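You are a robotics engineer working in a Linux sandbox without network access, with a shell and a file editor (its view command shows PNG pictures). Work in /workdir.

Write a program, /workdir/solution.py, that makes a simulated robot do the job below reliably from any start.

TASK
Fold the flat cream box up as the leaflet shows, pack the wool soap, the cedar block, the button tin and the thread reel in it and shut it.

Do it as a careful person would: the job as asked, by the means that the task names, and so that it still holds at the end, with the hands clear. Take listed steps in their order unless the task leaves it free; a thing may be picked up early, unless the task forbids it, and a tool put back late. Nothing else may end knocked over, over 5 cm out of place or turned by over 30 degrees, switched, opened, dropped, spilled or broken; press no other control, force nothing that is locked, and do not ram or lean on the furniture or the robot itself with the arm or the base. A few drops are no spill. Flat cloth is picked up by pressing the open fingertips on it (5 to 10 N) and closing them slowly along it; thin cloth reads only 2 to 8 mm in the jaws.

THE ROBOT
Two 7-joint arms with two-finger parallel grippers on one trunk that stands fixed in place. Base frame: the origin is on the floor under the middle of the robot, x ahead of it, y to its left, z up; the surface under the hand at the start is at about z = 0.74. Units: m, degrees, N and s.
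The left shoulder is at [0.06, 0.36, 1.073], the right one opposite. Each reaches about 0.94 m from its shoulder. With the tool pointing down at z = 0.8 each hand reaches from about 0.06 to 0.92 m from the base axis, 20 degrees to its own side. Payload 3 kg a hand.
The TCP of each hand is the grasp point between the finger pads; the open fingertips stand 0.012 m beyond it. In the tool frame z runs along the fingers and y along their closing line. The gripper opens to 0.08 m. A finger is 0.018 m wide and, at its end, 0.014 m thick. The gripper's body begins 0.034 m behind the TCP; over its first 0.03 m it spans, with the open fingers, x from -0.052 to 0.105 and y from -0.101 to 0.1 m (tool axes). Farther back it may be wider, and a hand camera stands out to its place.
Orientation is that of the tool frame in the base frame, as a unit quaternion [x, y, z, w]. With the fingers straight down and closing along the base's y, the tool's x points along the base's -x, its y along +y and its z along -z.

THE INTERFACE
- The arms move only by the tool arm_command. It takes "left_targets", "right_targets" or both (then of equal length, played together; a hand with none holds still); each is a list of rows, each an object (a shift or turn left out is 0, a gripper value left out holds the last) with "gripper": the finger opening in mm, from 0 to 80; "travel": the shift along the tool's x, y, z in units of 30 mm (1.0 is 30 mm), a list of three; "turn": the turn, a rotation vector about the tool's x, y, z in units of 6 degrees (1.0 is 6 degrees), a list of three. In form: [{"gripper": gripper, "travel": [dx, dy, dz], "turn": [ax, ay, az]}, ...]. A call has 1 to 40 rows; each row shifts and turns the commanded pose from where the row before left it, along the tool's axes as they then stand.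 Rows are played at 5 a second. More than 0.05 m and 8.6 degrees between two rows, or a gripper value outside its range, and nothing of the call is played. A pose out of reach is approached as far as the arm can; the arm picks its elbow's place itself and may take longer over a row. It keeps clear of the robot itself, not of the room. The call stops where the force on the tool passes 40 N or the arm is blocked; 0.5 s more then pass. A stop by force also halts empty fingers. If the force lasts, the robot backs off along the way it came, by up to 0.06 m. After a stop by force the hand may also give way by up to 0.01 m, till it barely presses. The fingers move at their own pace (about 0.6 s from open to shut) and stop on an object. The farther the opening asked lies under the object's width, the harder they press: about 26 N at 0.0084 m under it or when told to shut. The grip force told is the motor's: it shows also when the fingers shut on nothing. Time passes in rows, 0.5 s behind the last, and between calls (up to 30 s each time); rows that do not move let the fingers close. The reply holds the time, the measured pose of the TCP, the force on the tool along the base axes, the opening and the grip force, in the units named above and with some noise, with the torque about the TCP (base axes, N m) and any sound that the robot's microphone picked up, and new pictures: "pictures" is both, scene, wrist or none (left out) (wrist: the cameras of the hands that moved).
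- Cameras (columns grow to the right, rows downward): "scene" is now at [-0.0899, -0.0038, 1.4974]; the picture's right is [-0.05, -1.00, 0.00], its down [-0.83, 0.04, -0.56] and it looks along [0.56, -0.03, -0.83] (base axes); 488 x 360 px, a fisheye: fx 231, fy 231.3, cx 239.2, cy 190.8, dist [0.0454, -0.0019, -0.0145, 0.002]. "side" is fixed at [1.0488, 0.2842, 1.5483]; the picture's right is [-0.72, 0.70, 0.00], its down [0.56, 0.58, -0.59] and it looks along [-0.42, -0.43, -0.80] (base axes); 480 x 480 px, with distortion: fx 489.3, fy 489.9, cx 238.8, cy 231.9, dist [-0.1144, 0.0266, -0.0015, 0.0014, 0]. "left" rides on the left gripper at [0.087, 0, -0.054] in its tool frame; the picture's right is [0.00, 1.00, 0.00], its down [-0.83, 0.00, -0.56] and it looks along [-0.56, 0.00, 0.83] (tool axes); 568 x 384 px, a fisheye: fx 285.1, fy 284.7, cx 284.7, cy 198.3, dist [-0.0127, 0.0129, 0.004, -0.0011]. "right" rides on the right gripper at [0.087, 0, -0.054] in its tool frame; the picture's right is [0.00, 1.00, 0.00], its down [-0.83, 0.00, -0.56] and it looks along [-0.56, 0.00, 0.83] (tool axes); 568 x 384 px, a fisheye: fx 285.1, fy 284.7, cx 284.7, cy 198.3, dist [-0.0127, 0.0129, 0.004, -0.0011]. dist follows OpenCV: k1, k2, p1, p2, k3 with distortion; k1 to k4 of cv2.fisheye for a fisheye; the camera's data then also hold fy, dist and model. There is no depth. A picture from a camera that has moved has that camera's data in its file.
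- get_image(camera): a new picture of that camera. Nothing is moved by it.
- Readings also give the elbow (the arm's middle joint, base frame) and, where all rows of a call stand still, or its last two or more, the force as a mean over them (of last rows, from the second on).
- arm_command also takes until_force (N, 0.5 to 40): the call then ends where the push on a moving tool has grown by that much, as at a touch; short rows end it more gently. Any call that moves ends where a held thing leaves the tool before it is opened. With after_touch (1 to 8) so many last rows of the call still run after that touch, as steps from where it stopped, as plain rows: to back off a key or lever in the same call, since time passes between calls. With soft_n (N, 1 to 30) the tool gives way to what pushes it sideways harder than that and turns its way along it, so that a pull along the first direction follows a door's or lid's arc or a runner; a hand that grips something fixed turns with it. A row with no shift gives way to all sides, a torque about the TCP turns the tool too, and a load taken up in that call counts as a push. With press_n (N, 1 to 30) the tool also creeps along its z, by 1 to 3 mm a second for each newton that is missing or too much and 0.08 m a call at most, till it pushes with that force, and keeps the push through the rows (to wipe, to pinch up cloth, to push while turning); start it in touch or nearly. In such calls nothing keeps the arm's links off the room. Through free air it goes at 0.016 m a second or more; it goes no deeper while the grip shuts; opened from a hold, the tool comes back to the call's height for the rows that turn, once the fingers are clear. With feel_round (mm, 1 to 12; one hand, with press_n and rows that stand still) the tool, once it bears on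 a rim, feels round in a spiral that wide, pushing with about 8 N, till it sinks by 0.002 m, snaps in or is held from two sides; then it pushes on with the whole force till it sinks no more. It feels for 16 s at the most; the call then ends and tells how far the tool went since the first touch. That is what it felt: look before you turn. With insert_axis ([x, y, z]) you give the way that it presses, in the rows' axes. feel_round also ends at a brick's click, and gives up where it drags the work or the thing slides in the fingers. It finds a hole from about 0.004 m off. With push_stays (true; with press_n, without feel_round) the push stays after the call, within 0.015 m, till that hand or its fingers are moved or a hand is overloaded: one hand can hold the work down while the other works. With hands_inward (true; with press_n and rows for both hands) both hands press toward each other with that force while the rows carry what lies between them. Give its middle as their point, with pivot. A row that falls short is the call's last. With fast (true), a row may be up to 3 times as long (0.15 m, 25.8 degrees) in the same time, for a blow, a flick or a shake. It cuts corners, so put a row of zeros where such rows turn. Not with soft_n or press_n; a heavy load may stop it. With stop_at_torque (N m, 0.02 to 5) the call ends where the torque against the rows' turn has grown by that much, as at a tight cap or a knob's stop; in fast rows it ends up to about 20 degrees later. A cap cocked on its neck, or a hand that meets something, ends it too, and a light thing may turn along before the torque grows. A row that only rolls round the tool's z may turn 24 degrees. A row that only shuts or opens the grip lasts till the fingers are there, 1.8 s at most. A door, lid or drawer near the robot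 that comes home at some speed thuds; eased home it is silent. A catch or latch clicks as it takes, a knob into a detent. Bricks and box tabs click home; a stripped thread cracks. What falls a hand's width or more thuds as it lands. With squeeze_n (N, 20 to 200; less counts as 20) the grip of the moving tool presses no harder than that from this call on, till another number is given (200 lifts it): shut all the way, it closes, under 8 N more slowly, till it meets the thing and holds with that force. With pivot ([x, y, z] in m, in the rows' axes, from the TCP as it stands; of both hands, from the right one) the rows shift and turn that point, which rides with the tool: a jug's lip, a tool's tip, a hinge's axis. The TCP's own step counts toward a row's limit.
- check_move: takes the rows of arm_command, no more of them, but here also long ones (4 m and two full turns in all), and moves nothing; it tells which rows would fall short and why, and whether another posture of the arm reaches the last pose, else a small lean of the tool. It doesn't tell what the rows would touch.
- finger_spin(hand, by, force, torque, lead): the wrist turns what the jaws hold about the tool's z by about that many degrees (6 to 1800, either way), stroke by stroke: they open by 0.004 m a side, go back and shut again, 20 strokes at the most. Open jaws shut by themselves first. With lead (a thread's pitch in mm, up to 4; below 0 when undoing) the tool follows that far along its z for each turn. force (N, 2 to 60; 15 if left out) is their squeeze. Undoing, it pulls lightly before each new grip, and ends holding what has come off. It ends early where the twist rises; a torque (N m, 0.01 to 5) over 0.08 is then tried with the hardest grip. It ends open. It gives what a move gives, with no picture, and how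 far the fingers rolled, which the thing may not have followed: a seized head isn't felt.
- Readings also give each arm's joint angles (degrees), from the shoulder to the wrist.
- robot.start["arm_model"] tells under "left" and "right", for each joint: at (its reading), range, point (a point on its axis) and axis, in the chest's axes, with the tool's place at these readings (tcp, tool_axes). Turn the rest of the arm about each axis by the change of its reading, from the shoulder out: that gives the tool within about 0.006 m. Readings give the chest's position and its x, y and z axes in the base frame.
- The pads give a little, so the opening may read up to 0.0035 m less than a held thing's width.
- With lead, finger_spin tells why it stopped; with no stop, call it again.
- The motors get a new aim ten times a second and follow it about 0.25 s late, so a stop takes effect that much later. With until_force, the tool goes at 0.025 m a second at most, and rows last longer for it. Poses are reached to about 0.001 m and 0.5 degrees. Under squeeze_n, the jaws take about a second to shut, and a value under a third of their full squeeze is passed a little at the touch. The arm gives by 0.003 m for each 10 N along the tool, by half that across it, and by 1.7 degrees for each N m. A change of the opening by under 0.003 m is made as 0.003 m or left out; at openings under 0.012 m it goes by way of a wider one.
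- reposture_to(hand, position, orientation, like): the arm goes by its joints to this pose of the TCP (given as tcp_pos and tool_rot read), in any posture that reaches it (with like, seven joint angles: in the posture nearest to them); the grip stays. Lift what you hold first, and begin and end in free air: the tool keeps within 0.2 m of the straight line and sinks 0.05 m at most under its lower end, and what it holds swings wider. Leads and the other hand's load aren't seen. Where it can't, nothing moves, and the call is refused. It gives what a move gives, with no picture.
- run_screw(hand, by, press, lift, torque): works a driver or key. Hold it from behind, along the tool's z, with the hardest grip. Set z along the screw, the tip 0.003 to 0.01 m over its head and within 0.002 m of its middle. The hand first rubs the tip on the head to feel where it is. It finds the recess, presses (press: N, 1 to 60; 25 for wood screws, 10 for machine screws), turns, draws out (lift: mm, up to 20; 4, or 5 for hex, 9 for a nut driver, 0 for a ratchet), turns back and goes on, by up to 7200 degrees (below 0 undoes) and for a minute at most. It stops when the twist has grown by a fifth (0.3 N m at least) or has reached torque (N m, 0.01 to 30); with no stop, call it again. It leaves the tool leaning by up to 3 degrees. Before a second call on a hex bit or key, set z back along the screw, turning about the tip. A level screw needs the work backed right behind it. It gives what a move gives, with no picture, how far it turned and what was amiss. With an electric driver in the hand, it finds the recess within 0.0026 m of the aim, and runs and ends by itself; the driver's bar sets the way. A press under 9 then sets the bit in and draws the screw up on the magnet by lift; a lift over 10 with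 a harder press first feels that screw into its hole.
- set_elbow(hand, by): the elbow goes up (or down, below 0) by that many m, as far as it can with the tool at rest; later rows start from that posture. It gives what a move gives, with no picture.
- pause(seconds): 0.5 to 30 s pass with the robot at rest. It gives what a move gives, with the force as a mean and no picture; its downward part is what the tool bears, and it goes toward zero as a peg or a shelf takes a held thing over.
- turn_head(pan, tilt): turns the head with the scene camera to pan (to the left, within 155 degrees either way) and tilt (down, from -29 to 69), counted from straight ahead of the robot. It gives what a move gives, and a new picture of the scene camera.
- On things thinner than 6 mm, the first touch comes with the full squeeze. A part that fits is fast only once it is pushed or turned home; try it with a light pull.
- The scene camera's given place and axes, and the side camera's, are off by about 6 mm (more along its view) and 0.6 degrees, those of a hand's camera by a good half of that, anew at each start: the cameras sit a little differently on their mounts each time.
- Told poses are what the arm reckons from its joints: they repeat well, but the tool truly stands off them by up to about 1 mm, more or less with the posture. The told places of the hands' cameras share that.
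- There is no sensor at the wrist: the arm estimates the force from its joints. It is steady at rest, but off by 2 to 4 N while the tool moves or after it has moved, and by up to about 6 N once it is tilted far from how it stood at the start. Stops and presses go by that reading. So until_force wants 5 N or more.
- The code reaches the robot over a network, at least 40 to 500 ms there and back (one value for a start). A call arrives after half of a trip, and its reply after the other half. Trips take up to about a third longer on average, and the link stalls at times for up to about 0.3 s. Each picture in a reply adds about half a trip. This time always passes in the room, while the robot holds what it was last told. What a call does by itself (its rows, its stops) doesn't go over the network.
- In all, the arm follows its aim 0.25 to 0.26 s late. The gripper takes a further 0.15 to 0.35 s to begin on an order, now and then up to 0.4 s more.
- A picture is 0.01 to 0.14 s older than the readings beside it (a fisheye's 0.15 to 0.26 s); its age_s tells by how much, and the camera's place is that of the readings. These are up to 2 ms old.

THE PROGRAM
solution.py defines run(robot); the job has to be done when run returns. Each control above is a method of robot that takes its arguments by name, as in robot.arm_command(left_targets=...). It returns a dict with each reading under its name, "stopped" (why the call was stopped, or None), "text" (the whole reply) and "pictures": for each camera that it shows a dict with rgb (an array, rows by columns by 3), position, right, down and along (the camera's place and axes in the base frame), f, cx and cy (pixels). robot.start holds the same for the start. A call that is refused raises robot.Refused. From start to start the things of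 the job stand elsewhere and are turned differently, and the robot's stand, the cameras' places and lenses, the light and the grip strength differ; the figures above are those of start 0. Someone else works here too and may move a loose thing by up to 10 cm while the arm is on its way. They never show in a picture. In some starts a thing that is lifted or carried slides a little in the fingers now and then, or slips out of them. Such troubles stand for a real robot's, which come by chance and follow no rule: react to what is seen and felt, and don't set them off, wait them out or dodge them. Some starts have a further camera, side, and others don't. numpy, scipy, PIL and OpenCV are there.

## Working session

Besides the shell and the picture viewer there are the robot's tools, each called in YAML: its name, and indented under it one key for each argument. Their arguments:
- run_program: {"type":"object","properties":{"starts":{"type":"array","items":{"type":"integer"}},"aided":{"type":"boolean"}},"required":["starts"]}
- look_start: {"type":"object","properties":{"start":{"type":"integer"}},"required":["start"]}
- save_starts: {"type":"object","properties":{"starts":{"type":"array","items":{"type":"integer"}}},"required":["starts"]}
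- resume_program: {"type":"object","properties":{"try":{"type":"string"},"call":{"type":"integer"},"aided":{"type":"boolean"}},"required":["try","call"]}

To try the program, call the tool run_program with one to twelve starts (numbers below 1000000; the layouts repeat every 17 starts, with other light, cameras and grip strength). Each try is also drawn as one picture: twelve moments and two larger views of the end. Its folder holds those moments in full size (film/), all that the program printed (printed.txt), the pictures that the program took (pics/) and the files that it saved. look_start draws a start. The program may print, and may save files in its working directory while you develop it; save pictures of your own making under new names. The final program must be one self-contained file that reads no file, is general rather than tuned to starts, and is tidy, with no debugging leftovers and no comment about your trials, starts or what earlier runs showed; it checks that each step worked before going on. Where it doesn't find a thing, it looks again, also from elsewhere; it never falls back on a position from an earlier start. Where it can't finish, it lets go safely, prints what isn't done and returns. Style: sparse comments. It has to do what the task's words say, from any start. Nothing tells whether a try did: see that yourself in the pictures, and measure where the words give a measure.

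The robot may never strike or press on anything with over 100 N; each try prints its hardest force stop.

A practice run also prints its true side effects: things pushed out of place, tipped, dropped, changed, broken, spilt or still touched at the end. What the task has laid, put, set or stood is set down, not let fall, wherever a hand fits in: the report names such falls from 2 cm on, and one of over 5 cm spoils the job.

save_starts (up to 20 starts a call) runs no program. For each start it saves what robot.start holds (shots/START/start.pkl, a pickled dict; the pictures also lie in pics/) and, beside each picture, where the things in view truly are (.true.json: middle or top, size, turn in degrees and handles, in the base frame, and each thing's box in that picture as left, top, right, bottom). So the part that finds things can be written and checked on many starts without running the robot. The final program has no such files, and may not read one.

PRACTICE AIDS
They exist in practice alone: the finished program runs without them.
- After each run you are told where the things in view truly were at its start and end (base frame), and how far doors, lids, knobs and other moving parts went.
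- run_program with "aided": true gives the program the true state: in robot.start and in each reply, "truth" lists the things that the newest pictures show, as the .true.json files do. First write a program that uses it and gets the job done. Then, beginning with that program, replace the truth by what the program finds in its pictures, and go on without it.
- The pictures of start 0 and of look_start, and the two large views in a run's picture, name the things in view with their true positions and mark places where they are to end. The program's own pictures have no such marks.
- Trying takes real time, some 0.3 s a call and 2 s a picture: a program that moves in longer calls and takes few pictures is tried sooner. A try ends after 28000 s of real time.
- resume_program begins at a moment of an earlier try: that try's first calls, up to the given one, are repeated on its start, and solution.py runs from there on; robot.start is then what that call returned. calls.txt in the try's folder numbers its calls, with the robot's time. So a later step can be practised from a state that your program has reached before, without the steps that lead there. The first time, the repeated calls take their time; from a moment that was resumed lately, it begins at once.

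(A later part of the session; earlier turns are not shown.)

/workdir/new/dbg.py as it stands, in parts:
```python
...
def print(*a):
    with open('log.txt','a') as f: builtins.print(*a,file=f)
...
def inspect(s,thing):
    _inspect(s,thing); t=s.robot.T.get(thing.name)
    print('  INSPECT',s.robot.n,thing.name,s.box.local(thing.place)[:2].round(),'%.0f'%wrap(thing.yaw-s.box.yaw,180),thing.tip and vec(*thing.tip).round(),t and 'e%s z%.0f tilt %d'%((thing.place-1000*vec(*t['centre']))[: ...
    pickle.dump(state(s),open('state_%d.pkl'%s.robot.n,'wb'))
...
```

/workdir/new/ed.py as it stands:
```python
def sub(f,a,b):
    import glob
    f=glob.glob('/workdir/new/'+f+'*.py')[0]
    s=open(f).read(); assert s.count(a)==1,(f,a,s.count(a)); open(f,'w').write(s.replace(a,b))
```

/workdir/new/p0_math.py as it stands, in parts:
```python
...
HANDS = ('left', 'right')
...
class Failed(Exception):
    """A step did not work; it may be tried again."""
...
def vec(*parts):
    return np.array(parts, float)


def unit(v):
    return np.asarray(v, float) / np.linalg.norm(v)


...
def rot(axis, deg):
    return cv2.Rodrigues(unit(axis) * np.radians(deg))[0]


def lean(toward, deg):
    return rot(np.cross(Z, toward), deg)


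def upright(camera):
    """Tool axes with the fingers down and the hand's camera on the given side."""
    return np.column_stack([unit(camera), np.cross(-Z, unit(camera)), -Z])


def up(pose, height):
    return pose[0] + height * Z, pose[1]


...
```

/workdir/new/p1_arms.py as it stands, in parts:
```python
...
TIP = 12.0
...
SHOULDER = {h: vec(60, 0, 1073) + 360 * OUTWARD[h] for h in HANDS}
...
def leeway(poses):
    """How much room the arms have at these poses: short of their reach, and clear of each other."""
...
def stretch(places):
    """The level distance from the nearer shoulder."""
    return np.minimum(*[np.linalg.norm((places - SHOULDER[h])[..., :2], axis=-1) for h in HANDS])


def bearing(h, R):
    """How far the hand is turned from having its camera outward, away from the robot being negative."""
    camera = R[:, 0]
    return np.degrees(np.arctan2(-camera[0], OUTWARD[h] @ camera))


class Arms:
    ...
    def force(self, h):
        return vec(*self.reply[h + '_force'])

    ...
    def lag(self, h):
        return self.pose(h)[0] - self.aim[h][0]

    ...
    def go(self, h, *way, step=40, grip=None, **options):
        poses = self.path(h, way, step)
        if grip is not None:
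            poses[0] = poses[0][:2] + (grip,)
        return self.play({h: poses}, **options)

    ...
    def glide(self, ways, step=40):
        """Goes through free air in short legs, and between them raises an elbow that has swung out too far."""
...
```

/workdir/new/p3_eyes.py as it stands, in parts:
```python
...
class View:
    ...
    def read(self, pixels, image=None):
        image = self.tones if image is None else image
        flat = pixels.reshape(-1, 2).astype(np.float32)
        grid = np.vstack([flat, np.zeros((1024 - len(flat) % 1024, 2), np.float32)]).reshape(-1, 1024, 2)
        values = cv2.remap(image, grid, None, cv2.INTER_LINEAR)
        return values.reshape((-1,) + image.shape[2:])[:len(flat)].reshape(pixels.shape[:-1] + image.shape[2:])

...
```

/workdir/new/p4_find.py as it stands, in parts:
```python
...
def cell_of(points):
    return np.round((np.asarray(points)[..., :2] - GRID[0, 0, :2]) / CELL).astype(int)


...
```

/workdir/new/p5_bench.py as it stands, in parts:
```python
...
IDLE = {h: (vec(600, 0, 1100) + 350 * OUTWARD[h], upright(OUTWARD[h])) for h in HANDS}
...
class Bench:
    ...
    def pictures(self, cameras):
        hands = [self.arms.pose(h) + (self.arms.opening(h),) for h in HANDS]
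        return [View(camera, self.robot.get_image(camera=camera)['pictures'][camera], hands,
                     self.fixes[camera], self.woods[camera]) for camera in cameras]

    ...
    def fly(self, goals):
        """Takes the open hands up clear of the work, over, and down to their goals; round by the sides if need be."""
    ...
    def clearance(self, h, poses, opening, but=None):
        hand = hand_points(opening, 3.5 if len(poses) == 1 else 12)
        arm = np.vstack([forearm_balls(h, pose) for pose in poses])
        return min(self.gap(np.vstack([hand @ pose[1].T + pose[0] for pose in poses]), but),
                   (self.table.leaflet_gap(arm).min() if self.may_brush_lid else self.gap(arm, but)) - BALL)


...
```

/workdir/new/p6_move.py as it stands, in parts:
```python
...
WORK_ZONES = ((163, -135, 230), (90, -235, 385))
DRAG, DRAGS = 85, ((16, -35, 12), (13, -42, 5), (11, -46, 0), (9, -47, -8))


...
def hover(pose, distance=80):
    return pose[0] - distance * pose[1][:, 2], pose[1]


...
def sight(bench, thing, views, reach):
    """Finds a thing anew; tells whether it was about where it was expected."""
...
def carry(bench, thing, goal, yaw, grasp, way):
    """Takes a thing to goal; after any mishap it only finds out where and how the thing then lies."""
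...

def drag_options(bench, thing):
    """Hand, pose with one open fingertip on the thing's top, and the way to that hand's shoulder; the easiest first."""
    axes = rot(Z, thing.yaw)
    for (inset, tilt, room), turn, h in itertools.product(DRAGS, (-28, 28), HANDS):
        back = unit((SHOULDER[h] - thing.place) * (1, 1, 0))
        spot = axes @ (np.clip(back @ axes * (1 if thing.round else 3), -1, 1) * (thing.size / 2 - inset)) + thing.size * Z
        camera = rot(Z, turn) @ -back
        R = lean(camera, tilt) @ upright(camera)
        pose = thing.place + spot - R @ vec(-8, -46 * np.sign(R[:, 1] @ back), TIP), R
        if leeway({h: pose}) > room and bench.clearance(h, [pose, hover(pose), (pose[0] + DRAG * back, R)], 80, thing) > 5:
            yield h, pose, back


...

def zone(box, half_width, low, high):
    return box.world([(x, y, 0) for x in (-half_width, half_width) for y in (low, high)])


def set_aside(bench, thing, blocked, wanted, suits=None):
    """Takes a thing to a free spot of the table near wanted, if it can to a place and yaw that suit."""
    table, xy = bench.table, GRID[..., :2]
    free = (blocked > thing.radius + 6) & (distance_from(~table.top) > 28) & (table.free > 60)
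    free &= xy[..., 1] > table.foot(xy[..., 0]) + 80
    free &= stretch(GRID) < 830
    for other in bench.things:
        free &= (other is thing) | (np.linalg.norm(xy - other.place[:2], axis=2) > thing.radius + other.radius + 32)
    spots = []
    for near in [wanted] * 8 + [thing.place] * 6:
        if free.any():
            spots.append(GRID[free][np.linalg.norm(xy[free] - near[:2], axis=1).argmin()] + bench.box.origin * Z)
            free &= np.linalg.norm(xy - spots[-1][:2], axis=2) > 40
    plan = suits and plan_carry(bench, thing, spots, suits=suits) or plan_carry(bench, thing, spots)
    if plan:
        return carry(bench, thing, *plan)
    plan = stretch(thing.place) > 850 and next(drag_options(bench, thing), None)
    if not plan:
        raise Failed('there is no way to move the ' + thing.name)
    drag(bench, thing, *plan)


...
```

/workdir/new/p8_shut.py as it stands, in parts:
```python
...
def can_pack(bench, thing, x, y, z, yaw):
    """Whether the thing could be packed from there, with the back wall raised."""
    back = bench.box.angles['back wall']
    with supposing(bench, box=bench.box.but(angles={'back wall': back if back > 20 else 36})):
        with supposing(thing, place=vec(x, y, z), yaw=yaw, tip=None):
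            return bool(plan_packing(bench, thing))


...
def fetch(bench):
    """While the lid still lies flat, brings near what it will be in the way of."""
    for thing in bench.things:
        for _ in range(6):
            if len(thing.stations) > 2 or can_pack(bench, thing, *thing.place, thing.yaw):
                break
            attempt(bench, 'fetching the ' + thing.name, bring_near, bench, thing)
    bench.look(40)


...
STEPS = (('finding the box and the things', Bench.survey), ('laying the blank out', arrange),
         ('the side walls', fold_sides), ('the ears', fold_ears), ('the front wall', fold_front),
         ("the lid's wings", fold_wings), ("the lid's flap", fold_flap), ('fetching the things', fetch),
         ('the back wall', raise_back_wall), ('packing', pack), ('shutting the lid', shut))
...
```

```bash
cd /workdir/new; python3 - <<'EOF'
from ed import sub
s=open('p6_move.py').read()
a=s.index('def drag_options'); b=s.index('def zone(')
s=s[:a]+'''def plan_drag(bench, thing):
    """The hand, its pose with one open fingertip on the thing's top, and its pose at the end of the pull."""
    axes, options = rot(Z, thing.yaw), []
    for h, turn, tilt, inset in itertools.product(HANDS, (-40, -20, 20, 40), (-36, -43, -49), (15, 12, 9)):
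        back = unit((SHOULDER[h] - thing.place) * (1, 1, 0))
        spot = axes @ (np.clip(back @ axes * (1 if thing.round else 3), -1, 1) * (thing.size / 2 - inset)) + thing.size * Z
        camera = rot(Z, turn) @ -back
        R = lean(camera, tilt) @ upright(camera)
        start = thing.place + spot - R @ vec(-8, -46 * np.sign(R[:, 1] @ back), TIP), R
        end = start[0] + (stretch(thing.place) - 815) * back, R
        reach, room = leeway({h: start}), bench.clearance(h, [start, end], 80, thing)
        if min(reach, room) > -9:
            options.append((min(reach, 10) + min(room, 12) + 0.7 * inset + 0.2 * tilt - 0.03 * abs(bearing(h, R)), (h, start, end)))
    if not options:
        raise Failed('the %s is out of reach' % thing.name)
    return max(options, key=lambda option: option[0])[1]


def drag(bench, thing):
    """Draws a thing that lies beyond every grasp nearer under a fingertip."""
    arms, (h, start, end) = bench.arms, plan_drag(bench, thing)
    bench.fly({**IDLE, h: up(end, 60)})
    seen_at = thing.place
    if not sight(bench, thing, bench.pictures([h]), 110) or np.linalg.norm(arms.aim[h][0] - up(end, 60)[0]) > 10:
        return
    start = start[0] + thing.place - seen_at, start[1]
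    for height, step in ((12, 10), (-3, 3)):
        with contextlib.suppress(OutOfReach):
            arms.go(h, up(start, height), up(start, height), step=step)
    arms.go(h, up(end, -3), step=5)
    arms.go(h, up(end, 15), hover(up(end, 15)), step=10)
    thing.place = thing.place + end[0] - start[0]
    sight(bench, thing, bench.pictures([h]), 60)


'''+s[b:]
open('p6_move.py','w').write(s)
sub('p6','''DRAG, DRAGS = 85, ((16, -35, 12), (13, -42, 5), (11, -46, 0), (9, -47, -8))
''','')
sub('p6','''    if plan:
        return carry(bench, thing, *plan)
    plan = stretch(thing.place) > 850 and next(drag_options(bench, thing), None)
    if not plan:
        raise Failed('there is no way to move the ' + thing.name)
    drag(bench, thing, *plan)
''','''    if plan:
        carry(bench, thing, *plan)
    elif stretch(thing.place) > 845:
        drag(bench, thing)
    else:
        raise Failed('there is no way to move the ' + thing.name)
''')
sub('p8','''        for _ in range(6):
            if len(thing.stations) > 2 or can_pack(bench, thing, *thing.place, thing.yaw):
                break
''','''        for _ in range(6):
            if len(thing.stations) > 1 and stretch(thing.place) < 790 or can_pack(bench, thing, *thing.place, thing.yaw):
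                break
''')
EOF
./bld 125_start117 364 test fetch
```

```text
(no output)
```

resume_program:
  try: "124_start117"
  call: 388
  aided: true

```text
start 117: the program ran to its end; ended at 765 s after 106 calls; force stops 0; side effects: none; picture: runs/131_start117/film.png
truly, at the start (base frame, m): flat cream box middle [0.684, 0.075, 0.741], turned 160.0 degrees; wool soap middle [0.853, -0.043, 0.749], turned 25.0 degrees; flat cream box inside top [0.683, 0.074, 0.743], turned 160.0 degrees; cedar block middle [0.878, 0.155, 0.749], turned -126.0 degrees; button tin middle [0.482, 0.121, 0.749], turned -70.0 degrees; thread reel middle [0.478, -0.025, 0.75], turned 47.0 degrees; box leaflet middle [0.641, -0.35, 0.873], turned 168.0 degrees; flat cream box lid flap middle [0.601, -0.154, 0.741], turned to 0.0 degrees (shut 90.0, open 0.0); flat cream box left lid wing middle [0.712, -0.115, 0.741], turned to 0.0 degrees (shut 90.0, open 0.0); flat cream box lid middle [0.627, -0.082, 0.741], turned to -0.0 degrees (shut 90.0, open 0.0); flat cream box right front ear middle [0.619, 0.192, 0.741], turned to -0.0 degrees (shut 90.0, open 0.0); flat cream box right side middle [0.589, 0.11, 0.741], turned to 0.0 degrees (shut 90.0, open 0.0); flat cream box right lid wing middle [0.54, -0.053, 0.741], turned to 0.0 degrees (shut 90.0, open 0.0); flat cream box wall top middle [0.721, 0.178, 0.741], turned to -0.0 degrees (shut 90.0, open 0.0); flat cream box inner wall middle [0.729, 0.199, 0.741], turned to 0.0 degrees (shut 90.0, open 0.0); flat cream box front wall middle [0.713, 0.156, 0.741], turned to -0.0 degrees (shut 90.0, open 0.0)
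truly, at the end (base frame, m): flat cream box middle [0.592, 0.159, 0.742], turned 179.0 degrees; wool soap middle [0.938, -0.036, 0.749], turned 23.0 degrees; flat cream box inside top [0.592, 0.157, 0.743], turned 179.0 degrees; cedar block middle [0.755, 0.2, 0.749], turned 176.0 degrees; button tin middle [0.464, -0.1, 0.749], turned -70.0 degrees; thread reel middle [0.837, 0.199, 0.75], turned 47.0 degrees; flat cream box wall top middle [0.593, 0.222, 0.781], turned to 80.7 degrees (shut 90.0, open 0.0); flat cream box inner wall middle [0.593, 0.218, 0.762], turned to 98.1 degrees (shut 90.0, open 0.0); flat cream box front wall middle [0.593, 0.225, 0.761], turned to 89.3 degrees (shut 90.0, open 0.0); flat cream box left front ear middle [0.651, 0.221, 0.762], turned to 89.5 degrees (shut 90.0, open 0.0); flat cream box lid middle [0.59, -0.009, 0.742], turned to 0.0 degrees (shut 90.0, open 0.0); flat cream box left lid wing middle [0.665, -0.012, 0.756], turned to 96.7 degrees (shut 90.0, open 0.0); flat cream box right lid wing middle [0.513, -0.01, 0.756], turned to 92.9 degrees (shut 90.0, open 0.0); flat cream box left back ear middle [0.651, 0.094, 0.762], turned to 88.0 degrees (shut 90.0, open 0.0); flat cream box left side middle [0.674, 0.157, 0.761], turned to 88.3 degrees (shut 90.0, open 0.0); flat cream box right side middle [0.511, 0.16, 0.761], turned to 91.2 degrees (shut 90.0, open 0.0)
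truly, parts that move: flat cream box lid flap turns from 90 (shut) to 0 (open) degrees: 0 at the start, 0 to 48.6 on the way, 48.6 at the end; flat cream box left lid wing turns from 90 (shut) to 0 (open) degrees: 0 at the start, 0 to 96.7 on the way, 96.7 at the end; flat cream box lid turns from 90 (shut) to 0 (open) degrees: -0 at the start, -0 to -0 on the way, 0 at the end; flat cream box right front ear turns from 90 (shut) to 0 (open) degrees: -0 at the start, -0 to -0 on the way, -0 at the end; flat cream box right side turns from 90 (shut) to 0 (open) degrees: 0 at the start, 0 to 91.2 on the way, 91.2 at the end; flat cream box right lid wing turns from 90 (shut) to 0 (open) degrees: 0 at the start, 0 to 92.9 on the way, 92.9 at the end; flat cream box wall top turns from 90 (shut) to 0 (open) degrees: -0 at the start, -0 to 80.7 on the way, 80.7 at the end; flat cream box inner wall turns from 90 (shut) to 0 (open) degrees: 0 at the start, 0 to 98.1 on the way, 98.1 at the end
```

```bash
cd /workdir/new; d=$(ls -dt ../runs/* | head -1); echo $d; cat $d/log.txt | cut -c1-170 | head -24; grep "drag" $d/trace.txt | cut -c1-130 | head -32 | tail -24
```

```text
../runs/131_start117
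  look 372 ag=0.79 at [591.7 157.8 740. ] 179.2 err [-0.3 -1.2] 0.2
  INSPECT 380 wool soap [-347.  190.] 29 None e[2. 1.] z9 tilt 0
  look 411 ag=0.74 at [592.1 157.3 740. ] 179.1 err [ 0.1 -1.7] 0.1
  INSPECT 419 wool soap [-351.  188.] 25 None e[2. 0.] z9 tilt 0
## test call 420 t 691.4
fetching the wool soap: the wool soap is out of reach
fetching the wool soap: the wool soap is out of reach
fetching the wool soap: the wool soap is out of reach
fetching the wool soap: the wool soap is out of reach
fetching the wool soap: the wool soap is out of reach
fetching the wool soap: the wool soap is out of reach
  carry 446 cedar block left turn 90 tilt 19 lift 12 2 [873. 154.] -> [756. 200.] off [-0.7 -0.1] err (array([ 0.3, -0.1]), 4, 0)
  carry 462 thread reel left turn 150 tilt 19 lift 30 2 [ 696. -183.] -> [836. 200.] off [ 0. -1.] err (array([-1.,  0.]), 0, 0)
  look 470 ag=0.80 at [591.5 158.1 740. ] 179.2 err [-0.5 -0.9] 0.2
## fetch call 470 t 764.4
381 643 fly<drag L[-3.4 -162.6 345.8] lag[0.1 -0.4 0.2] F[2 1 -1] g80 R[-59.5 360.4 284.2] lag[-0.3 -0.8 0.3] F[1 1 0] g80 o0.3 l3
382 644 fly<drag L[-5.2 -192.9 348.3] lag[0.3 -0.6 0.2] F[2 0 -1] g80 R[-114.8 332.5 230.3] lag[0.2 -0.5 0 ] F[2 0 -1] g80 o0.2 l3
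383 645 fly<drag L[-5 -192.8 348.4] lag[0.5 -0.5 0.3] F[2 1 1] g80 R[-151.9 312.5 195.7] lag[0.4 -1.1 0.8] F[2 0 -2] g80 o0.2 l358
384 646 fly<drag L[-5.5 -192.9 347.9] lag[0 -0.6 -0.2] F[3 1 0] g80 R[-189.4 292.9 158.9] lag[0.1 -0.8 -0.8] F[2 1 -1] g80 o0.2 l3
385 647 fly<drag L[-5.2 -192.7 348 ] lag[0.3 -0.4 -0.1] F[3 -1 2] g80 R[-208.3 283.5 114.8] lag[-0.4 -0.1 1.2] F[2 0 -2] g80 o0.2 
386 648 fly<drag L[-5.4 -192.5 348 ] lag[0.1 -0.2 -0.1] F[2 -1 1] g80 R[-207.9 283.5 85.6] lag[0 -0.1 0.5] F[2 0 -3] g80 o0.2 l358
388 650 drag<set_aside R[-240.7 271.9 70.2] lag[0 0.5 -0.5] F[2 0 -2] g80 o0.2 l358 e-273
389 651 drag<set_aside R[-274.1 259.1 54.5] lag[-0.7 -0.2 -1.2] F[2 0 -2] g80 o0.2 l358 e-268
390 653 drag<set_aside R[-306.5 247.4 39.4] lag[-0.4 0.3 -1.4] F[2 -1 -2] g80 o0.2 l358 e-259
391 654 drag<set_aside R[-314.9 244.4 36.5] lag[-0.5 0.3 -0.6] F[1 0 -2] g80 o0.1 l358 e-255
392 655 drag<set_aside R[-315.3 243.9 25.4] lag[-0.9 -0.2 0.3] F[2 0 -0] g80 o0.1 l358 e-252
393 656 drag<set_aside R[-316.1 243.5 25.3] lag[-1.7 -0.6 3.2] F[2 1 3] g80 o0.6 l358 e-252
394 657 drag<set_aside R[-297.4 251.4 24.6] lag[-1.4 0.5 2.5] F[3 2 4] g80 o0.8 l358 e-261
395 659 drag<set_aside R[-277.9 257.6 20.4] lag[-0.5 -0.2 -1.7] F[1 1 -3] g80 o0.1 l358 e-266
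396 660 drag<set_aside R[-258.9 264.9 20.9] lag[0 0.2 -1.2] F[2 1 -4] g80 o0.1 l358 e-267
397 662 drag<set_aside R[-241 271.7 21.3] lag[-0.6 0.1 -0.8] F[1 -1 -3] g80 o0.1 l358 e-268
398 663 drag<set_aside R[-222.6 277.2 21.3] lag[-0.7 -1.2 -0.8] F[0 0 -2] g80 o0.1 l358 e-267
399 664 drag<set_aside R[-208.3 283 21.5] lag[-0.3 -0.5 -0.6] F[0 -1 -2] g80 o0.1 l358 e-267
400 667 drag<set_aside R[-150.7 263.6 91.4] lag[0.1 -0.4 -1.1] F[1 1 -4] g80 o0.1 l358 e-265
```

```bash
cd /workdir/new; cat > extra.py <<'EOF'
def test(bench):
    a=bench.arms; h='right'; p,R=a.aim[h]; back=unit((SHOULDER[h]-vec(934,-38,0))*(1,1,0))
    c=unit(vec(0.25,-1,0)); Q=lean(c,-70)@upright(c)
    a.glide({'left':[(vec(840,130,830),lean(Y,35)@rot(Z,15)@upright(Y))]})
    for k in range(7):
        a.go(h,(p-3*Z+back*5*k,R)); r=bench.robot.get_image(camera='left'); t=bench.robot.fresh.get('wool soap'); print(k,t and (t['centre'],t['tilt']),a.force(h),a.lag(h))
        if k in (0,3): bench.robot.get_image(camera='right')
STAGES=[test]
EOF
./bld 125_start117 364 test
```

```text
(no output)
```

resume_program:
  try: "131_start117"
  call: 416
  aided: true

```text
start 117: the program ran to its end; ended at 678 s after 29 calls; force stops 0; side effects: none; picture: runs/132_start117/film.png
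truly, at the start (base frame, m): flat cream box middle [0.684, 0.075, 0.741], turned 160.0 degrees; wool soap middle [0.853, -0.043, 0.749], turned 25.0 degrees; flat cream box inside top [0.683, 0.074, 0.743], turned 160.0 degrees; cedar block middle [0.878, 0.155, 0.749], turned -126.0 degrees; button tin middle [0.482, 0.121, 0.749], turned -70.0 degrees; thread reel middle [0.478, -0.025, 0.75], turned 47.0 degrees; box leaflet middle [0.641, -0.35, 0.873], turned 168.0 degrees; flat cream box lid flap middle [0.601, -0.154, 0.741], turned to 0.0 degrees (shut 90.0, open 0.0); flat cream box left lid wing middle [0.712, -0.115, 0.741], turned to 0.0 degrees (shut 90.0, open 0.0); flat cream box lid middle [0.627, -0.082, 0.741], turned to -0.0 degrees (shut 90.0, open 0.0); flat cream box right front ear middle [0.619, 0.192, 0.741], turned to -0.0 degrees (shut 90.0, open 0.0); flat cream box right side middle [0.589, 0.11, 0.741], turned to 0.0 degrees (shut 90.0, open 0.0); flat cream box right lid wing middle [0.54, -0.053, 0.741], turned to 0.0 degrees (shut 90.0, open 0.0); flat cream box wall top middle [0.721, 0.178, 0.741], turned to -0.0 degrees (shut 90.0, open 0.0); flat cream box inner wall middle [0.729, 0.199, 0.741], turned to 0.0 degrees (shut 90.0, open 0.0); flat cream box front wall middle [0.713, 0.156, 0.741], turned to -0.0 degrees (shut 90.0, open 0.0)
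truly, at the end (base frame, m): flat cream box middle [0.592, 0.159, 0.742], turned 179.0 degrees; wool soap middle [0.939, -0.035, 0.749], turned 24.0 degrees; flat cream box inside top [0.592, 0.157, 0.743], turned 179.0 degrees; cedar block middle [0.878, 0.155, 0.749], turned -126.0 degrees; button tin middle [0.464, -0.1, 0.749], turned -70.0 degrees; thread reel middle [0.697, -0.184, 0.75], turned 47.0 degrees; box leaflet middle [0.642, -0.352, 0.873], turned 169.0 degrees; flat cream box wall top middle [0.593, 0.222, 0.781], turned to 80.7 degrees (shut 90.0, open 0.0); flat cream box front wall middle [0.593, 0.225, 0.761], turned to 89.3 degrees (shut 90.0, open 0.0); flat cream box inner wall middle [0.593, 0.218, 0.762], turned to 98.1 degrees (shut 90.0, open 0.0); flat cream box left side middle [0.674, 0.157, 0.761], turned to 88.3 degrees (shut 90.0, open 0.0); flat cream box right side middle [0.511, 0.16, 0.761], turned to 91.2 degrees (shut 90.0, open 0.0); flat cream box left back ear middle [0.651, 0.094, 0.762], turned to 88.0 degrees (shut 90.0, open 0.0); flat cream box right back ear middle [0.532, 0.096, 0.76], turned to 88.4 degrees (shut 90.0, open 0.0); flat cream box lid flap middle [0.589, -0.08, 0.753], turned to 48.6 degrees (shut 90.0, open 0.0)
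truly, parts that move: flat cream box lid flap turns from 90 (shut) to 0 (open) degrees: 0 at the start, 0 to 48.6 on the way, 48.6 at the end; flat cream box left lid wing turns from 90 (shut) to 0 (open) degrees: 0 at the start, 0 to 96.7 on the way, 96.7 at the end; flat cream box lid turns from 90 (shut) to 0 (open) degrees: -0 at the start, -0 to -0 on the way, 0 at the end; flat cream box right front ear turns from 90 (shut) to 0 (open) degrees: -0 at the start, -0 to -0 on the way, -0 at the end; flat cream box right side turns from 90 (shut) to 0 (open) degrees: 0 at the start, 0 to 91.2 on the way, 91.2 at the end; flat cream box right lid wing turns from 90 (shut) to 0 (open) degrees: 0 at the start, 0 to 92.9 on the way, 92.9 at the end; flat cream box wall top turns from 90 (shut) to 0 (open) degrees: -0 at the start, -0 to 80.7 on the way, 80.7 at the end; flat cream box inner wall turns from 90 (shut) to 0 (open) degrees: 0 at the start, 0 to 98.1 on the way, 98.1 at the end
```

```bash
cd /workdir/new; d=$(ls -dt ../runs/* | head -1); echo $d; cat $d/log.txt | cut -c1-170 | head -24; ls $d/pics | grep png | tr '\n' ' '
```

```text
../runs/132_start117
0 ([0.934, -0.038, 0.749], 0) [-1.7  1.   5. ] [-0.1  0.6  2.7]
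1 ([0.934, -0.038, 0.749], 0) [0.  0.4 4.2] [0.1 0.3 2.5]
2 ([0.932, -0.039, 0.754], 10) [1.6 0.8 3.9] [0.7 0.4 2.9]
3 ([0.928, -0.041, 0.76], 24) [-0.6 -1.   7.6] [0.3 0.1 2.9]
4 ([0.921, -0.043, 0.766], 42) [-2.4 -1.7  3.8] [-0.2 -0.8  1.8]
5 ([0.939, -0.035, 0.749], 0) [-2.2 -0.4 -3.7] [-1.3 -0.7 -1.9]
6 ([0.939, -0.035, 0.749], 0) [-1.5 -0.7 -3.7] [-0.1 -0.2 -1.9]
## test call 386 t 667.4
ALL DONE
476_left.png 477_right.png 479_left.png 481_left.png 483_left.png 484_right.png 486_left.png 488_left.png 490_left.png 
```

```bash
cd /workdir/new; python3 - <<'EOF'
s=open('p6_move.py').read()
a=s.index('def plan_drag'); b=s.index('    if not options:\n        raise Failed(\'the %s is out')
s=s[:a]+'''def plan_drag(bench, thing):
    """The hand, and its poses at both ends of a pull; a pull near the thing's edge goes aslant, lest it tip the thing."""
    axes, half, options = rot(Z, thing.yaw), thing.size / (2.6 if thing.round else 2), []
    for h, turn, tilt, slant in itertools.product(HANDS, (-40, -20, 20, 40), (-36, -43, -49), (0, -40, 40, -62, 62)):
        back = unit((SHOULDER[h] - thing.place) * (1, 1, 0))
        camera, pull = rot(Z, turn) @ -back, rot(Z, slant) @ back
        spot = np.clip(3 * back @ axes, -1, 1) * (half - 6)
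        spot = axes @ np.clip(spot + 14 * pull @ axes, 2 - half, half - 2) - 14 * pull + thing.size * Z
        R = lean(camera, tilt) @ upright(camera)
        start = thing.place + spot - R @ vec(-8, -46 * np.sign(R[:, 1] @ back), TIP), R
        end = start[0] + (45 if slant else stretch(thing.place) - 815) * pull, R
        reach, room = leeway({h: start}), bench.clearance(h, [start, end], 80, thing)
        if min(reach, room) > -9 and bench.table.top[tuple(cell_of(thing.place + end[0] - start[0]))]:
            ease = min(reach, 8) + 0.5 * min(room, 12) - 0.1 * abs(slant) + 0.2 * tilt - 0.03 * abs(bearing(h, R))
            options.append((ease, (h, start, end)))
'''+s[b:]
open('p6_move.py','w').write(s)
EOF
cat > extra.py <<'EOF'
def test(bench):
    bench.things[0].place=vec(930,-38,740); bench.inspect(bench.things[0])
_drag=drag
def drag(bench,thing):
    p=thing.place; h,s,e=plan_drag(bench,thing); _drag(bench,thing); print('  DRAG',bench.robot.n,h,p,e[0]-s[0],'->',thing.place,bench.robot.T[thing.name]['centre'])
STAGES=[test]+[s for _,s in STEPS[7:]]
EOF
sed -n '3,5p' extra.py >> dbg.py; sed -i '3,5d' extra.py
./bld 125_start117 364 test
```

```text
(no output)
```

resume_program:
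  try: "124_start117"
  call: 388
  aided: true

```text
start 117: the program ran to its end; ended at 2218 s after 1201 calls; force stops 0; side effects: none; picture: runs/133_start117/film.png
truly, at the start (base frame, m): flat cream box middle [0.684, 0.075, 0.741], turned 160.0 degrees; wool soap middle [0.853, -0.043, 0.749], turned 25.0 degrees; flat cream box inside top [0.683, 0.074, 0.743], turned 160.0 degrees; cedar block middle [0.878, 0.155, 0.749], turned -126.0 degrees; button tin middle [0.482, 0.121, 0.749], turned -70.0 degrees; thread reel middle [0.478, -0.025, 0.75], turned 47.0 degrees; box leaflet middle [0.641, -0.35, 0.873], turned 168.0 degrees; flat cream box lid flap middle [0.601, -0.154, 0.741], turned to 0.0 degrees (shut 90.0, open 0.0); flat cream box left lid wing middle [0.712, -0.115, 0.741], turned to 0.0 degrees (shut 90.0, open 0.0); flat cream box lid middle [0.627, -0.082, 0.741], turned to -0.0 degrees (shut 90.0, open 0.0); flat cream box right front ear middle [0.619, 0.192, 0.741], turned to -0.0 degrees (shut 90.0, open 0.0); flat cream box right side middle [0.589, 0.11, 0.741], turned to 0.0 degrees (shut 90.0, open 0.0); flat cream box right lid wing middle [0.54, -0.053, 0.741], turned to 0.0 degrees (shut 90.0, open 0.0); flat cream box wall top middle [0.721, 0.178, 0.741], turned to -0.0 degrees (shut 90.0, open 0.0); flat cream box inner wall middle [0.729, 0.199, 0.741], turned to 0.0 degrees (shut 90.0, open 0.0); flat cream box front wall middle [0.713, 0.156, 0.741], turned to -0.0 degrees (shut 90.0, open 0.0)
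truly, at the end (base frame, m): flat cream box middle [0.585, 0.201, 0.741], turned -179.0 degrees; wool soap middle [0.92, -0.024, 0.749], turned 37.0 degrees; flat cream box inside top [0.585, 0.199, 0.743], turned -179.0 degrees; cedar block middle [0.62, 0.212, 0.752], turned -178.0 degrees; button tin middle [0.464, -0.1, 0.749], turned -70.0 degrees; thread reel middle [0.837, 0.199, 0.75], turned 47.0 degrees; flat cream box lid flap middle [0.589, -0.015, 0.829], turned to 44.7 degrees (shut 90.0, open 0.0); flat cream box lid middle [0.588, 0.044, 0.787], turned to -1.4 degrees (shut 90.0, open 0.0); flat cream box wall top middle [0.584, 0.264, 0.781], turned to 80.7 degrees (shut 90.0, open 0.0); flat cream box right lid wing middle [0.512, 0.047, 0.801], turned to 92.9 degrees (shut 90.0, open 0.0); flat cream box left lid wing middle [0.664, 0.05, 0.801], turned to 96.7 degrees (shut 90.0, open 0.0); flat cream box inner wall middle [0.584, 0.26, 0.762], turned to 98.1 degrees (shut 90.0, open 0.0); flat cream box front wall middle [0.584, 0.267, 0.761], turned to 89.3 degrees (shut 90.0, open 0.0); flat cream box back wall middle [0.587, 0.117, 0.751], turned to 27.9 degrees (shut 90.0, open 0.0); flat cream box left back ear middle [0.646, 0.138, 0.761], turned to 88.0 degrees (shut 90.0, open 0.0); flat cream box right back ear middle [0.528, 0.136, 0.76], turned to 88.5 degrees (shut 90.0, open 0.0)
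truly, parts that move: flat cream box lid flap turns from 90 (shut) to 0 (open) degrees: 0 at the start, 0 to 74.6 on the way, 44.7 at the end; flat cream box left lid wing turns from 90 (shut) to 0 (open) degrees: 0 at the start, 0 to 96.7 on the way, 96.7 at the end; flat cream box lid turns from 90 (shut) to 0 (open) degrees: -0 at the start, -1.5 to 12.1 on the way, -1.4 at the end; flat cream box right front ear turns from 90 (shut) to 0 (open) degrees: -0 at the start, -0 to 89.5 on the way, 89.5 at the end; flat cream box right side turns from 90 (shut) to 0 (open) degrees: 0 at the start, 0 to 91.2 on the way, 91.2 at the end; flat cream box right lid wing turns from 90 (shut) to 0 (open) degrees: 0 at the start, 0 to 92.9 on the way, 92.9 at the end; flat cream box wall top turns from 90 (shut) to 0 (open) degrees: -0 at the start, -0 to 80.7 on the way, 80.7 at the end; flat cream box inner wall turns from 90 (shut) to 0 (open) degrees: 0 at the start, 0 to 98.1 on the way, 98.1 at the end
```

```bash
cd /workdir/new; ./sm 1
```

```text
07:50:23
=== 133_start117
  test 380  | INSPECT 380 wool soap [-347.  190.] 27 None e[1. 1.] z9 tilt 0
  fetch 616  | INSPECT 412 wool soap [-344.  186.] 31 None e[2. 1.] z9 tilt 0; DRAG 412 right [935.4 -37.4 740. ] [-33.6  30.    0. ] -> [933.2 -33.6 740. ] [0.931, -0.035, 0.749]; INSPECT 445 wool soap [-342.  184.] 31 None e[2. 0.] z9 tilt 0; DRAG 445 right [933.2 -33.6 740. ] [-33.7  29.8   0. ] -> [930.8 -30.7 740. ] [0.929, -0.031, 0.749]; INSPECT 478 wool soap [-339.  181.] 33 None e[1. 1.] z9 tilt 0; DRAG 478 right [930.8 -30.7 740. ] [-33.8  29.7   0. ] -> [928.1 -28.3 740. ] [0.927, -0.029, 0.749]; INSPECT 512 wool soap [-339.  181.] 33 None e[2. 1.] z9 tilt 0; DRAG 512 right [928.1 -28.3 740. ] [-33.9  29.6   0. ]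 -> [928.5 -28.  740. ] [0.927, -0.029, 0.749]; INSPECT 545 wool soap [-339.  181.] 33 None e[1. 1.] z9 tilt 0; DRAG 545 right [928.5 -28.  740. ] [-33.9  29.6   0. ] -> [928.2 -27.8 740. ] [0.927, -0.029, 0.749]; INSPECT 578 wool soap [-338.  181.] 33 None e[0. 1.] z9 tilt 0; DRAG 578 right [928.2 -27.8 740. ] [-33.9  29.6   0. ] -> [927.5 -28.4 740. ] [0.927, -0.029, 0.749]; 593 block l90/19/12 873,154 off -1,-1 e -1,0,-3,0; 609 reel l150/19/30 696,-183 off 0,-0 e -1,1,0,0
  raise_back_wall 644  | 
   658 block l180/0/49 755,199 off -3,-1 e -2,-1,1,0; 688 ag0.48; 702 back=36(28) ag0.53; INSPECT 710 wool soap [-334.  233.] 35 None e[0. 0.] z9 tilt 0; DRAG 710 right [927.5 -28.4 740. ] [-33.9  29.6   0. ] -> [924.4 -26.9 740. ] [0.924, -0.027, 0.749]; 717 back=27; INSPECT 728 cedar block [-34. -11.] 1 None e[-1. -0.] z12 tilt 0; INSPECT 760 wool soap [-333.  233.] 35 None e[-1.  0.] z9 tilt 0; DRAG 760 right [924.4 -26.9 740. ] [-34.   29.5   0. ] -> [922.2 -26.9 740. ] [0.923, -0.027, 0.749]; 766 back=27; INSPECT 797 wool soap [-330.  231.] 37 None e[-1.  0.] z9 tilt 0; DRAG 797 right [922.2 -26.9 740. ] [-34.   29.5   0. ] -> [919.5 -24.5 740. ] [0.92, -0.025, 0.749]; 804 back=27; INSPECT 835 wool soap [-331.  230.] 37 None e[-0.  1.] z9 tilt 0; DRAG 835 right [919.5 -24.5 740. ] [-34.1  29.3   0. ] -> [919.9 -23.9 740. ] [0.92, -0.025, 0.749]; 842 back=27; INSPECT 874 wool soap [-330.  230.] 37 None e[-0.  1.] z9 tilt 0; DRAG 874 right [919.9 -23.9 740. ] [-34.1  29.3   0. ] -> [919.6 -24.1 740. ] [0.92, -0.025, 0.749]; 880 back=27; INSPECT 911 wool soap [-331.  230.] 37 None e[0. 1.] z9 tilt 0; DRAG 911 right [919.6 -24.1 740. ] [-34.1  29.3   0. ] -> [920.1 -24.1 740. ] [0.92, -0.025, 0.749]; 918 back=27; INSPECT 949 wool soap [-330.  230.] 37 None e[-0. -0.] z9 tilt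 0; DRAG 949 right [920.1 -24.1 740. ] [-34.1  29.3   0. ] -> [919.9 -24.1 740. ] [0.92, -0.024, 0.749]; INSPECT 1558 wool soap [-331.  230.] 38 None e[0. 1.] z9 tilt 0; DRAG 1558 right [920.2 -23.9 740. ] [-34.1  29.3   0. ] -> [920.1 -23.2 740. ] [0.92, -0.024, 0.749]; 1565 back=27; <run_path>.Failed: the wool soap is not in the box ['drive', 'pack']
```

```bash
cd /workdir/new; cat > extra.py <<'EOF'
def test(bench):
    a=bench.arms; h='right'; p,R=a.aim[h]; back=unit((SHOULDER[h]-vec(934,-38,0))*(1,1,0))
    def tr(n,h):
        bench.robot.get_image(camera=h); t=bench.robot.T[n]; return 1000*vec(*t['centre']),t['yaw'],t['tilt']
    pull=rot(Z,-50)@back
    for k in range(6):
        a.go(h,(p-6*Z+pull*6*k,R)); print(6*k,*tr('wool soap',h),a.force(h),a.lag(h))
    a.go(h,up(a.aim[h],20),hover(up(a.aim[h],20)),step=10)
    h='left'
    for tilt,depth in ((-43,3),(-43,8),(-20,5)):
        c=tr('cedar block',h)[0]; back=unit((SHOULDER[h]-c)*(1,1,0)); camera=rot(Z,20)@-back; R=lean(camera,tilt)@upright(camera)
        s=(c*(1,1,0)+758*Z-R@vec(-8,-46*np.sign(R[:,1]@back),TIP),R)
        if depth==3: bench.fly({**IDLE,h:up(s,30)})
        a.go(h,up(s,30),up(s,10),step=8); a.go(h,up(s,-depth),step=3)
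        for k in range(3):
            a.go(h,(s[0]-depth*Z+back*14*k,R),step=5); print(tilt,depth,14*k,*tr('cedar block',h),a.force(h),a.lag(h))
        a.go(h,up(a.aim[h],30),step=10)
STAGES=[test]
EOF
./bld 125_start117 364 test
```

```text
(no output)
```

resume_program:
  try: "131_start117"
  call: 416
  aided: true

```text
start 117: the program ran to its end; ended at 702 s after 55 calls; force stops 0; side effects: none; picture: runs/134_start117/film.png
truly, at the start (base frame, m): flat cream box middle [0.684, 0.075, 0.741], turned 160.0 degrees; wool soap middle [0.853, -0.043, 0.749], turned 25.0 degrees; flat cream box inside top [0.683, 0.074, 0.743], turned 160.0 degrees; cedar block middle [0.878, 0.155, 0.749], turned -126.0 degrees; button tin middle [0.482, 0.121, 0.749], turned -70.0 degrees; thread reel middle [0.478, -0.025, 0.75], turned 47.0 degrees; box leaflet middle [0.641, -0.35, 0.873], turned 168.0 degrees; flat cream box lid flap middle [0.601, -0.154, 0.741], turned to 0.0 degrees (shut 90.0, open 0.0); flat cream box left lid wing middle [0.712, -0.115, 0.741], turned to 0.0 degrees (shut 90.0, open 0.0); flat cream box lid middle [0.627, -0.082, 0.741], turned to -0.0 degrees (shut 90.0, open 0.0); flat cream box right front ear middle [0.619, 0.192, 0.741], turned to -0.0 degrees (shut 90.0, open 0.0); flat cream box right side middle [0.589, 0.11, 0.741], turned to 0.0 degrees (shut 90.0, open 0.0); flat cream box right lid wing middle [0.54, -0.053, 0.741], turned to 0.0 degrees (shut 90.0, open 0.0); flat cream box wall top middle [0.721, 0.178, 0.741], turned to -0.0 degrees (shut 90.0, open 0.0); flat cream box inner wall middle [0.729, 0.199, 0.741], turned to 0.0 degrees (shut 90.0, open 0.0); flat cream box front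 wall middle [0.713, 0.156, 0.741], turned to -0.0 degrees (shut 90.0, open 0.0)
truly, at the end (base frame, m): flat cream box middle [0.592, 0.159, 0.742], turned 179.0 degrees; wool soap middle [0.941, -0.036, 0.749], turned 31.0 degrees; flat cream box inside top [0.592, 0.157, 0.743], turned 179.0 degrees; cedar block middle [0.855, 0.162, 0.749], turned -126.0 degrees; button tin middle [0.464, -0.1, 0.749], turned -70.0 degrees; thread reel middle [0.697, -0.184, 0.75], turned 47.0 degrees; box leaflet middle [0.642, -0.352, 0.873], turned 169.0 degrees; flat cream box wall top middle [0.593, 0.222, 0.781], turned to 80.7 degrees (shut 90.0, open 0.0); flat cream box front wall middle [0.593, 0.225, 0.761], turned to 89.3 degrees (shut 90.0, open 0.0); flat cream box inner wall middle [0.593, 0.218, 0.762], turned to 98.1 degrees (shut 90.0, open 0.0); flat cream box left side middle [0.674, 0.157, 0.761], turned to 88.3 degrees (shut 90.0, open 0.0); flat cream box right side middle [0.511, 0.16, 0.761], turned to 91.2 degrees (shut 90.0, open 0.0); flat cream box left back ear middle [0.651, 0.094, 0.762], turned to 88.0 degrees (shut 90.0, open 0.0); flat cream box right back ear middle [0.532, 0.096, 0.76], turned to 88.4 degrees (shut 90.0, open 0.0); flat cream box lid flap middle [0.589, -0.08, 0.753], turned to 48.6 degrees (shut 90.0, open 0.0)
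truly, parts that move: flat cream box lid flap turns from 90 (shut) to 0 (open) degrees: 0 at the start, 0 to 48.6 on the way, 48.6 at the end; flat cream box left lid wing turns from 90 (shut) to 0 (open) degrees: 0 at the start, 0 to 96.7 on the way, 96.7 at the end; flat cream box lid turns from 90 (shut) to 0 (open) degrees: -0 at the start, -0 to -0 on the way, 0 at the end; flat cream box right front ear turns from 90 (shut) to 0 (open) degrees: -0 at the start, -0 to -0 on the way, -0 at the end; flat cream box right side turns from 90 (shut) to 0 (open) degrees: 0 at the start, 0 to 91.2 on the way, 91.2 at the end; flat cream box right lid wing turns from 90 (shut) to 0 (open) degrees: 0 at the start, 0 to 92.9 on the way, 92.9 at the end; flat cream box wall top turns from 90 (shut) to 0 (open) degrees: -0 at the start, -0 to 80.7 on the way, 80.7 at the end; flat cream box inner wall turns from 90 (shut) to 0 (open) degrees: 0 at the start, 0 to 98.1 on the way, 98.1 at the end
```

```bash
cd /workdir/new; d=$(ls -dt ../runs/* | head -1); echo $d; cat $d/log.txt | cut -c1-170 | head -24; grep " drag<" ../runs/133*/trace.txt | head -4 | cut -c1-120
```

```text
../runs/134_start117
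0 [934. -38. 749.] 24.0 0 [-3.3 -1.4  9.3] [1.  0.5 5.1]
6 [934. -38. 749.] 24.0 0 [-0.7 -2.1  7.6] [0.9 0.8 5.2]
12 [934. -38. 749.] 24.0 0 [-1.3 -0.7  7. ] [1.  1.3 4.9]
18 [930. -37. 758.] 24.0 16 [-1.6 -3.3  9.3] [ 1.1 -0.   5.5]
24 [941. -36. 749.] 31.0 0 [-2.  -0.2 -3.3] [-1.  -1.4 -1.7]
30 [941. -36. 749.] 31.0 0 [-1.   0.4 -2.3] [-1.5 -1.2 -1.6]
-43 3 0 [878. 155. 749.] -126.0 0 [0.8 0.  4.1] [ 0.8 -0.   3.3]
-43 3 14 [877. 156. 749.] -126.0 1 [ 0.7 -0.8  3. ] [1.5 0.7 3.4]
-43 3 28 [870. 159. 756.] -126.0 30 [0.5 2.3 6.5] [1.  2.9 4. ]
-43 8 0 [870. 157. 749.] -126.0 0 [-2.8 -0.1 11.5] [ 0.9 -0.3  8.1]
-43 8 14 [870. 157. 749.] -126.0 1 [ 5.1 -1.  10.7] [ 3.  -1.1  7.7]
-43 8 28 [864. 161. 756.] -126.0 30 [ 2.2  4.3 12.5] [3.2 2.3 8.4]
-20 5 0 [866. 157. 749.] -126.0 0 [-2.1 -0.7  4.8] [ 0.9 -0.3  5.2]
-20 5 14 [865. 158. 749.] -126.0 1 [ 1.2 -1.   7.7] [ 2.2 -1.   5.1]
-20 5 28 [860. 160. 754.] -126.0 19 [1.  2.  8.5] [3.  1.5 6.1]
## test call 415 t 696.2
ALL DONE
390 655 drag<drag R[-314.8 244.2 37 ] lag[-0.1 1.1 -0.1] F[2 1 -2] g80 o0.2 l357 e-251
391 656 drag<drag R[-316 243 25.3] lag[-1.2 -0.1 3.2] F[2 1 2] g80 o0.6 l357 e-250
392 659 drag<drag R[-282.8 212.3 22 ] lag[-0.1 -0.3 -0.1] F[1 1 -5] g80 o0.3 l357 e-235
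393 662 drag<drag R[-226 193 93.3] lag[-0.4 0 0.8] F[1 -1 -4] g80 o0.3 l357 e-233
```

```bash
cd /workdir/new; cat > extra.py <<'EOF'
def test(bench):
    a=bench.arms; h='left'
    def tr(n,h):
        bench.robot.get_image(camera=h); t=bench.robot.T[n]; return 1000*vec(*t['centre']),t['yaw'],t['tilt']
    for i,(tilt,roll,op) in enumerate(((-45,10,80),(-45,20,44),(-45,-15,80),(-45,0,0),(-30,10,80),(-12,0,80))):
        c=tr('cedar block',h)[0]; back=unit((SHOULDER[h]-c)*(1,1,0)); camera=rot(Z,25)@-back; R=lean(camera,tilt)@upright(camera)
        sg=-np.sign(R[:,1]@back); R=max((rot(camera,s*roll)@R for s in (1,-1)),key=lambda Q:Q[2,1]*sg*np.sign(roll))
        s=(c*(1,1,0)+758*Z-R@vec(-8,sg*(op/2+(12 if roll<0 else 1 if roll else 6*(op>0))),TIP),R)
        if i==0: bench.fly({**IDLE,h:up(s,30)})
        try:
            a.go(h,up(s,30),up(s,10),step=8,grip=op); a.go(h,up(s,-3),step=3)
            for k in range(2):
                a.go(h,(s[0]-3*Z+back*11*k,R),step=4); print(tilt,roll,op,11*k,*tr('cedar block',h),a.force(h),a.lag(h))
        except Failed as e: print(e)
        a.go(h,up(a.aim[h],30),step=10)
STAGES=[test]
EOF
./bld 125_start117 364 test
```

```text
(no output)
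```

resume_program:
  try: "124_start117"
  call: 388
  aided: true

```text
start 117: the program ran to its end; ended at 677 s after 59 calls; force stops 0; side effects: none; picture: runs/135_start117/film.png
truly, at the start (base frame, m): flat cream box middle [0.684, 0.075, 0.741], turned 160.0 degrees; wool soap middle [0.853, -0.043, 0.749], turned 25.0 degrees; flat cream box inside top [0.683, 0.074, 0.743], turned 160.0 degrees; cedar block middle [0.878, 0.155, 0.749], turned -126.0 degrees; button tin middle [0.482, 0.121, 0.749], turned -70.0 degrees; thread reel middle [0.478, -0.025, 0.75], turned 47.0 degrees; box leaflet middle [0.641, -0.35, 0.873], turned 168.0 degrees; flat cream box lid flap middle [0.601, -0.154, 0.741], turned to 0.0 degrees (shut 90.0, open 0.0); flat cream box left lid wing middle [0.712, -0.115, 0.741], turned to 0.0 degrees (shut 90.0, open 0.0); flat cream box lid middle [0.627, -0.082, 0.741], turned to -0.0 degrees (shut 90.0, open 0.0); flat cream box right front ear middle [0.619, 0.192, 0.741], turned to -0.0 degrees (shut 90.0, open 0.0); flat cream box right side middle [0.589, 0.11, 0.741], turned to 0.0 degrees (shut 90.0, open 0.0); flat cream box right lid wing middle [0.54, -0.053, 0.741], turned to 0.0 degrees (shut 90.0, open 0.0); flat cream box wall top middle [0.721, 0.178, 0.741], turned to -0.0 degrees (shut 90.0, open 0.0); flat cream box inner wall middle [0.729, 0.199, 0.741], turned to 0.0 degrees (shut 90.0, open 0.0); flat cream box front wall middle [0.713, 0.156, 0.741], turned to -0.0 degrees (shut 90.0, open 0.0)
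truly, at the end (base frame, m): flat cream box middle [0.592, 0.158, 0.742], turned 179.0 degrees; wool soap middle [0.934, -0.038, 0.749], turned 24.0 degrees; flat cream box inside top [0.592, 0.157, 0.743], turned 179.0 degrees; cedar block middle [0.864, 0.158, 0.749], turned -126.0 degrees; button tin middle [0.464, -0.1, 0.749], turned -70.0 degrees; thread reel middle [0.697, -0.184, 0.75], turned 47.0 degrees; box leaflet middle [0.641, -0.35, 0.873], turned 168.0 degrees; flat cream box wall top middle [0.593, 0.222, 0.781], turned to 80.8 degrees (shut 90.0, open 0.0); flat cream box front wall middle [0.593, 0.225, 0.761], turned to 89.3 degrees (shut 90.0, open 0.0); flat cream box inner wall middle [0.593, 0.218, 0.762], turned to 98.0 degrees (shut 90.0, open 0.0); flat cream box left side middle [0.674, 0.157, 0.761], turned to 88.4 degrees (shut 90.0, open 0.0); flat cream box right side middle [0.511, 0.16, 0.761], turned to 91.2 degrees (shut 90.0, open 0.0); flat cream box left back ear middle [0.651, 0.093, 0.761], turned to 88.0 degrees (shut 90.0, open 0.0); flat cream box right back ear middle [0.532, 0.095, 0.76], turned to 88.4 degrees (shut 90.0, open 0.0); flat cream box lid flap middle [0.588, -0.08, 0.753], turned to 48.6 degrees (shut 90.0, open 0.0)
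truly, parts that move: flat cream box lid flap turns from 90 (shut) to 0 (open) degrees: 0 at the start, 0 to 48.6 on the way, 48.6 at the end; flat cream box left lid wing turns from 90 (shut) to 0 (open) degrees: 0 at the start, 0 to 96.7 on the way, 96.7 at the end; flat cream box lid turns from 90 (shut) to 0 (open) degrees: -0 at the start, -0 to -0 on the way, 0 at the end; flat cream box right front ear turns from 90 (shut) to 0 (open) degrees: -0 at the start, -0 to -0 on the way, -0 at the end; flat cream box right side turns from 90 (shut) to 0 (open) degrees: 0 at the start, 0 to 91.2 on the way, 91.2 at the end; flat cream box right lid wing turns from 90 (shut) to 0 (open) degrees: 0 at the start, 0 to 0 on the way, 0 at the end; flat cream box wall top turns from 90 (shut) to 0 (open) degrees: -0 at the start, -0 to 80.8 on the way, 80.8 at the end; flat cream box inner wall turns from 90 (shut) to 0 (open) degrees: 0 at the start, 0 to 98.1 on the way, 98 at the end
```

```bash
cd /workdir/new; d=$(ls -dt ../runs/* | head -1); echo $d; cat $d/log.txt | cut -c1-170 | head -24
```

```text
../runs/135_start117
-45 10 80 0 [878. 155. 749.] -126.0 0 [0.  1.8 2.5] [1.1 0.1 3.6]
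-45 10 80 11 [878. 155. 749.] -126.0 0 [1.2 0.6 4.5] [ 1.1 -0.1  3.5]
-45 20 44 0 [878. 155. 749.] -126.0 0 [-0.4  1.9 -1.4] [2.9 1.1 8.8]
-45 20 44 11 [878. 155. 749.] -126.0 0 [7.  0.2 4.7] [3.4 1.3 5.8]
-45 -15 80 0 [878. 155. 749.] -126.0 0 [-3.6  1.2  4.2] [0.6 0.8 4.1]
-45 -15 80 11 [870. 156. 749.] -126.0 0 [2.3 0.4 5.4] [ 1.3 -0.2  3.9]
-45 0 0 0 [869. 157. 749.] -126.0 0 [-1.6  2.5  5. ] [0.2 0.9 4. ]
-45 0 0 11 [866. 158. 749.] -126.0 0 [2.8 0.5 4.3] [1.2 1.2 3.8]
-30 10 80 0 [866. 158. 749.] -126.0 0 [-0.6 -0.2  3.7] [0.9 1.7 3.4]
-30 10 80 11 [865. 158. 750.] -126.0 2 [ 1.8 -2.7  3.7] [1.4 1.3 3.5]
-12 0 80 0 [866. 158. 749.] -126.0 0 [-2.3  0.   3.9] [1.3 1.7 3.4]
-12 0 80 11 [864. 158. 749.] -126.0 0 [ 0.1 -1.2  1.3] [1.4 1.1 3.3]
## test call 419 t 670.1
ALL DONE
```

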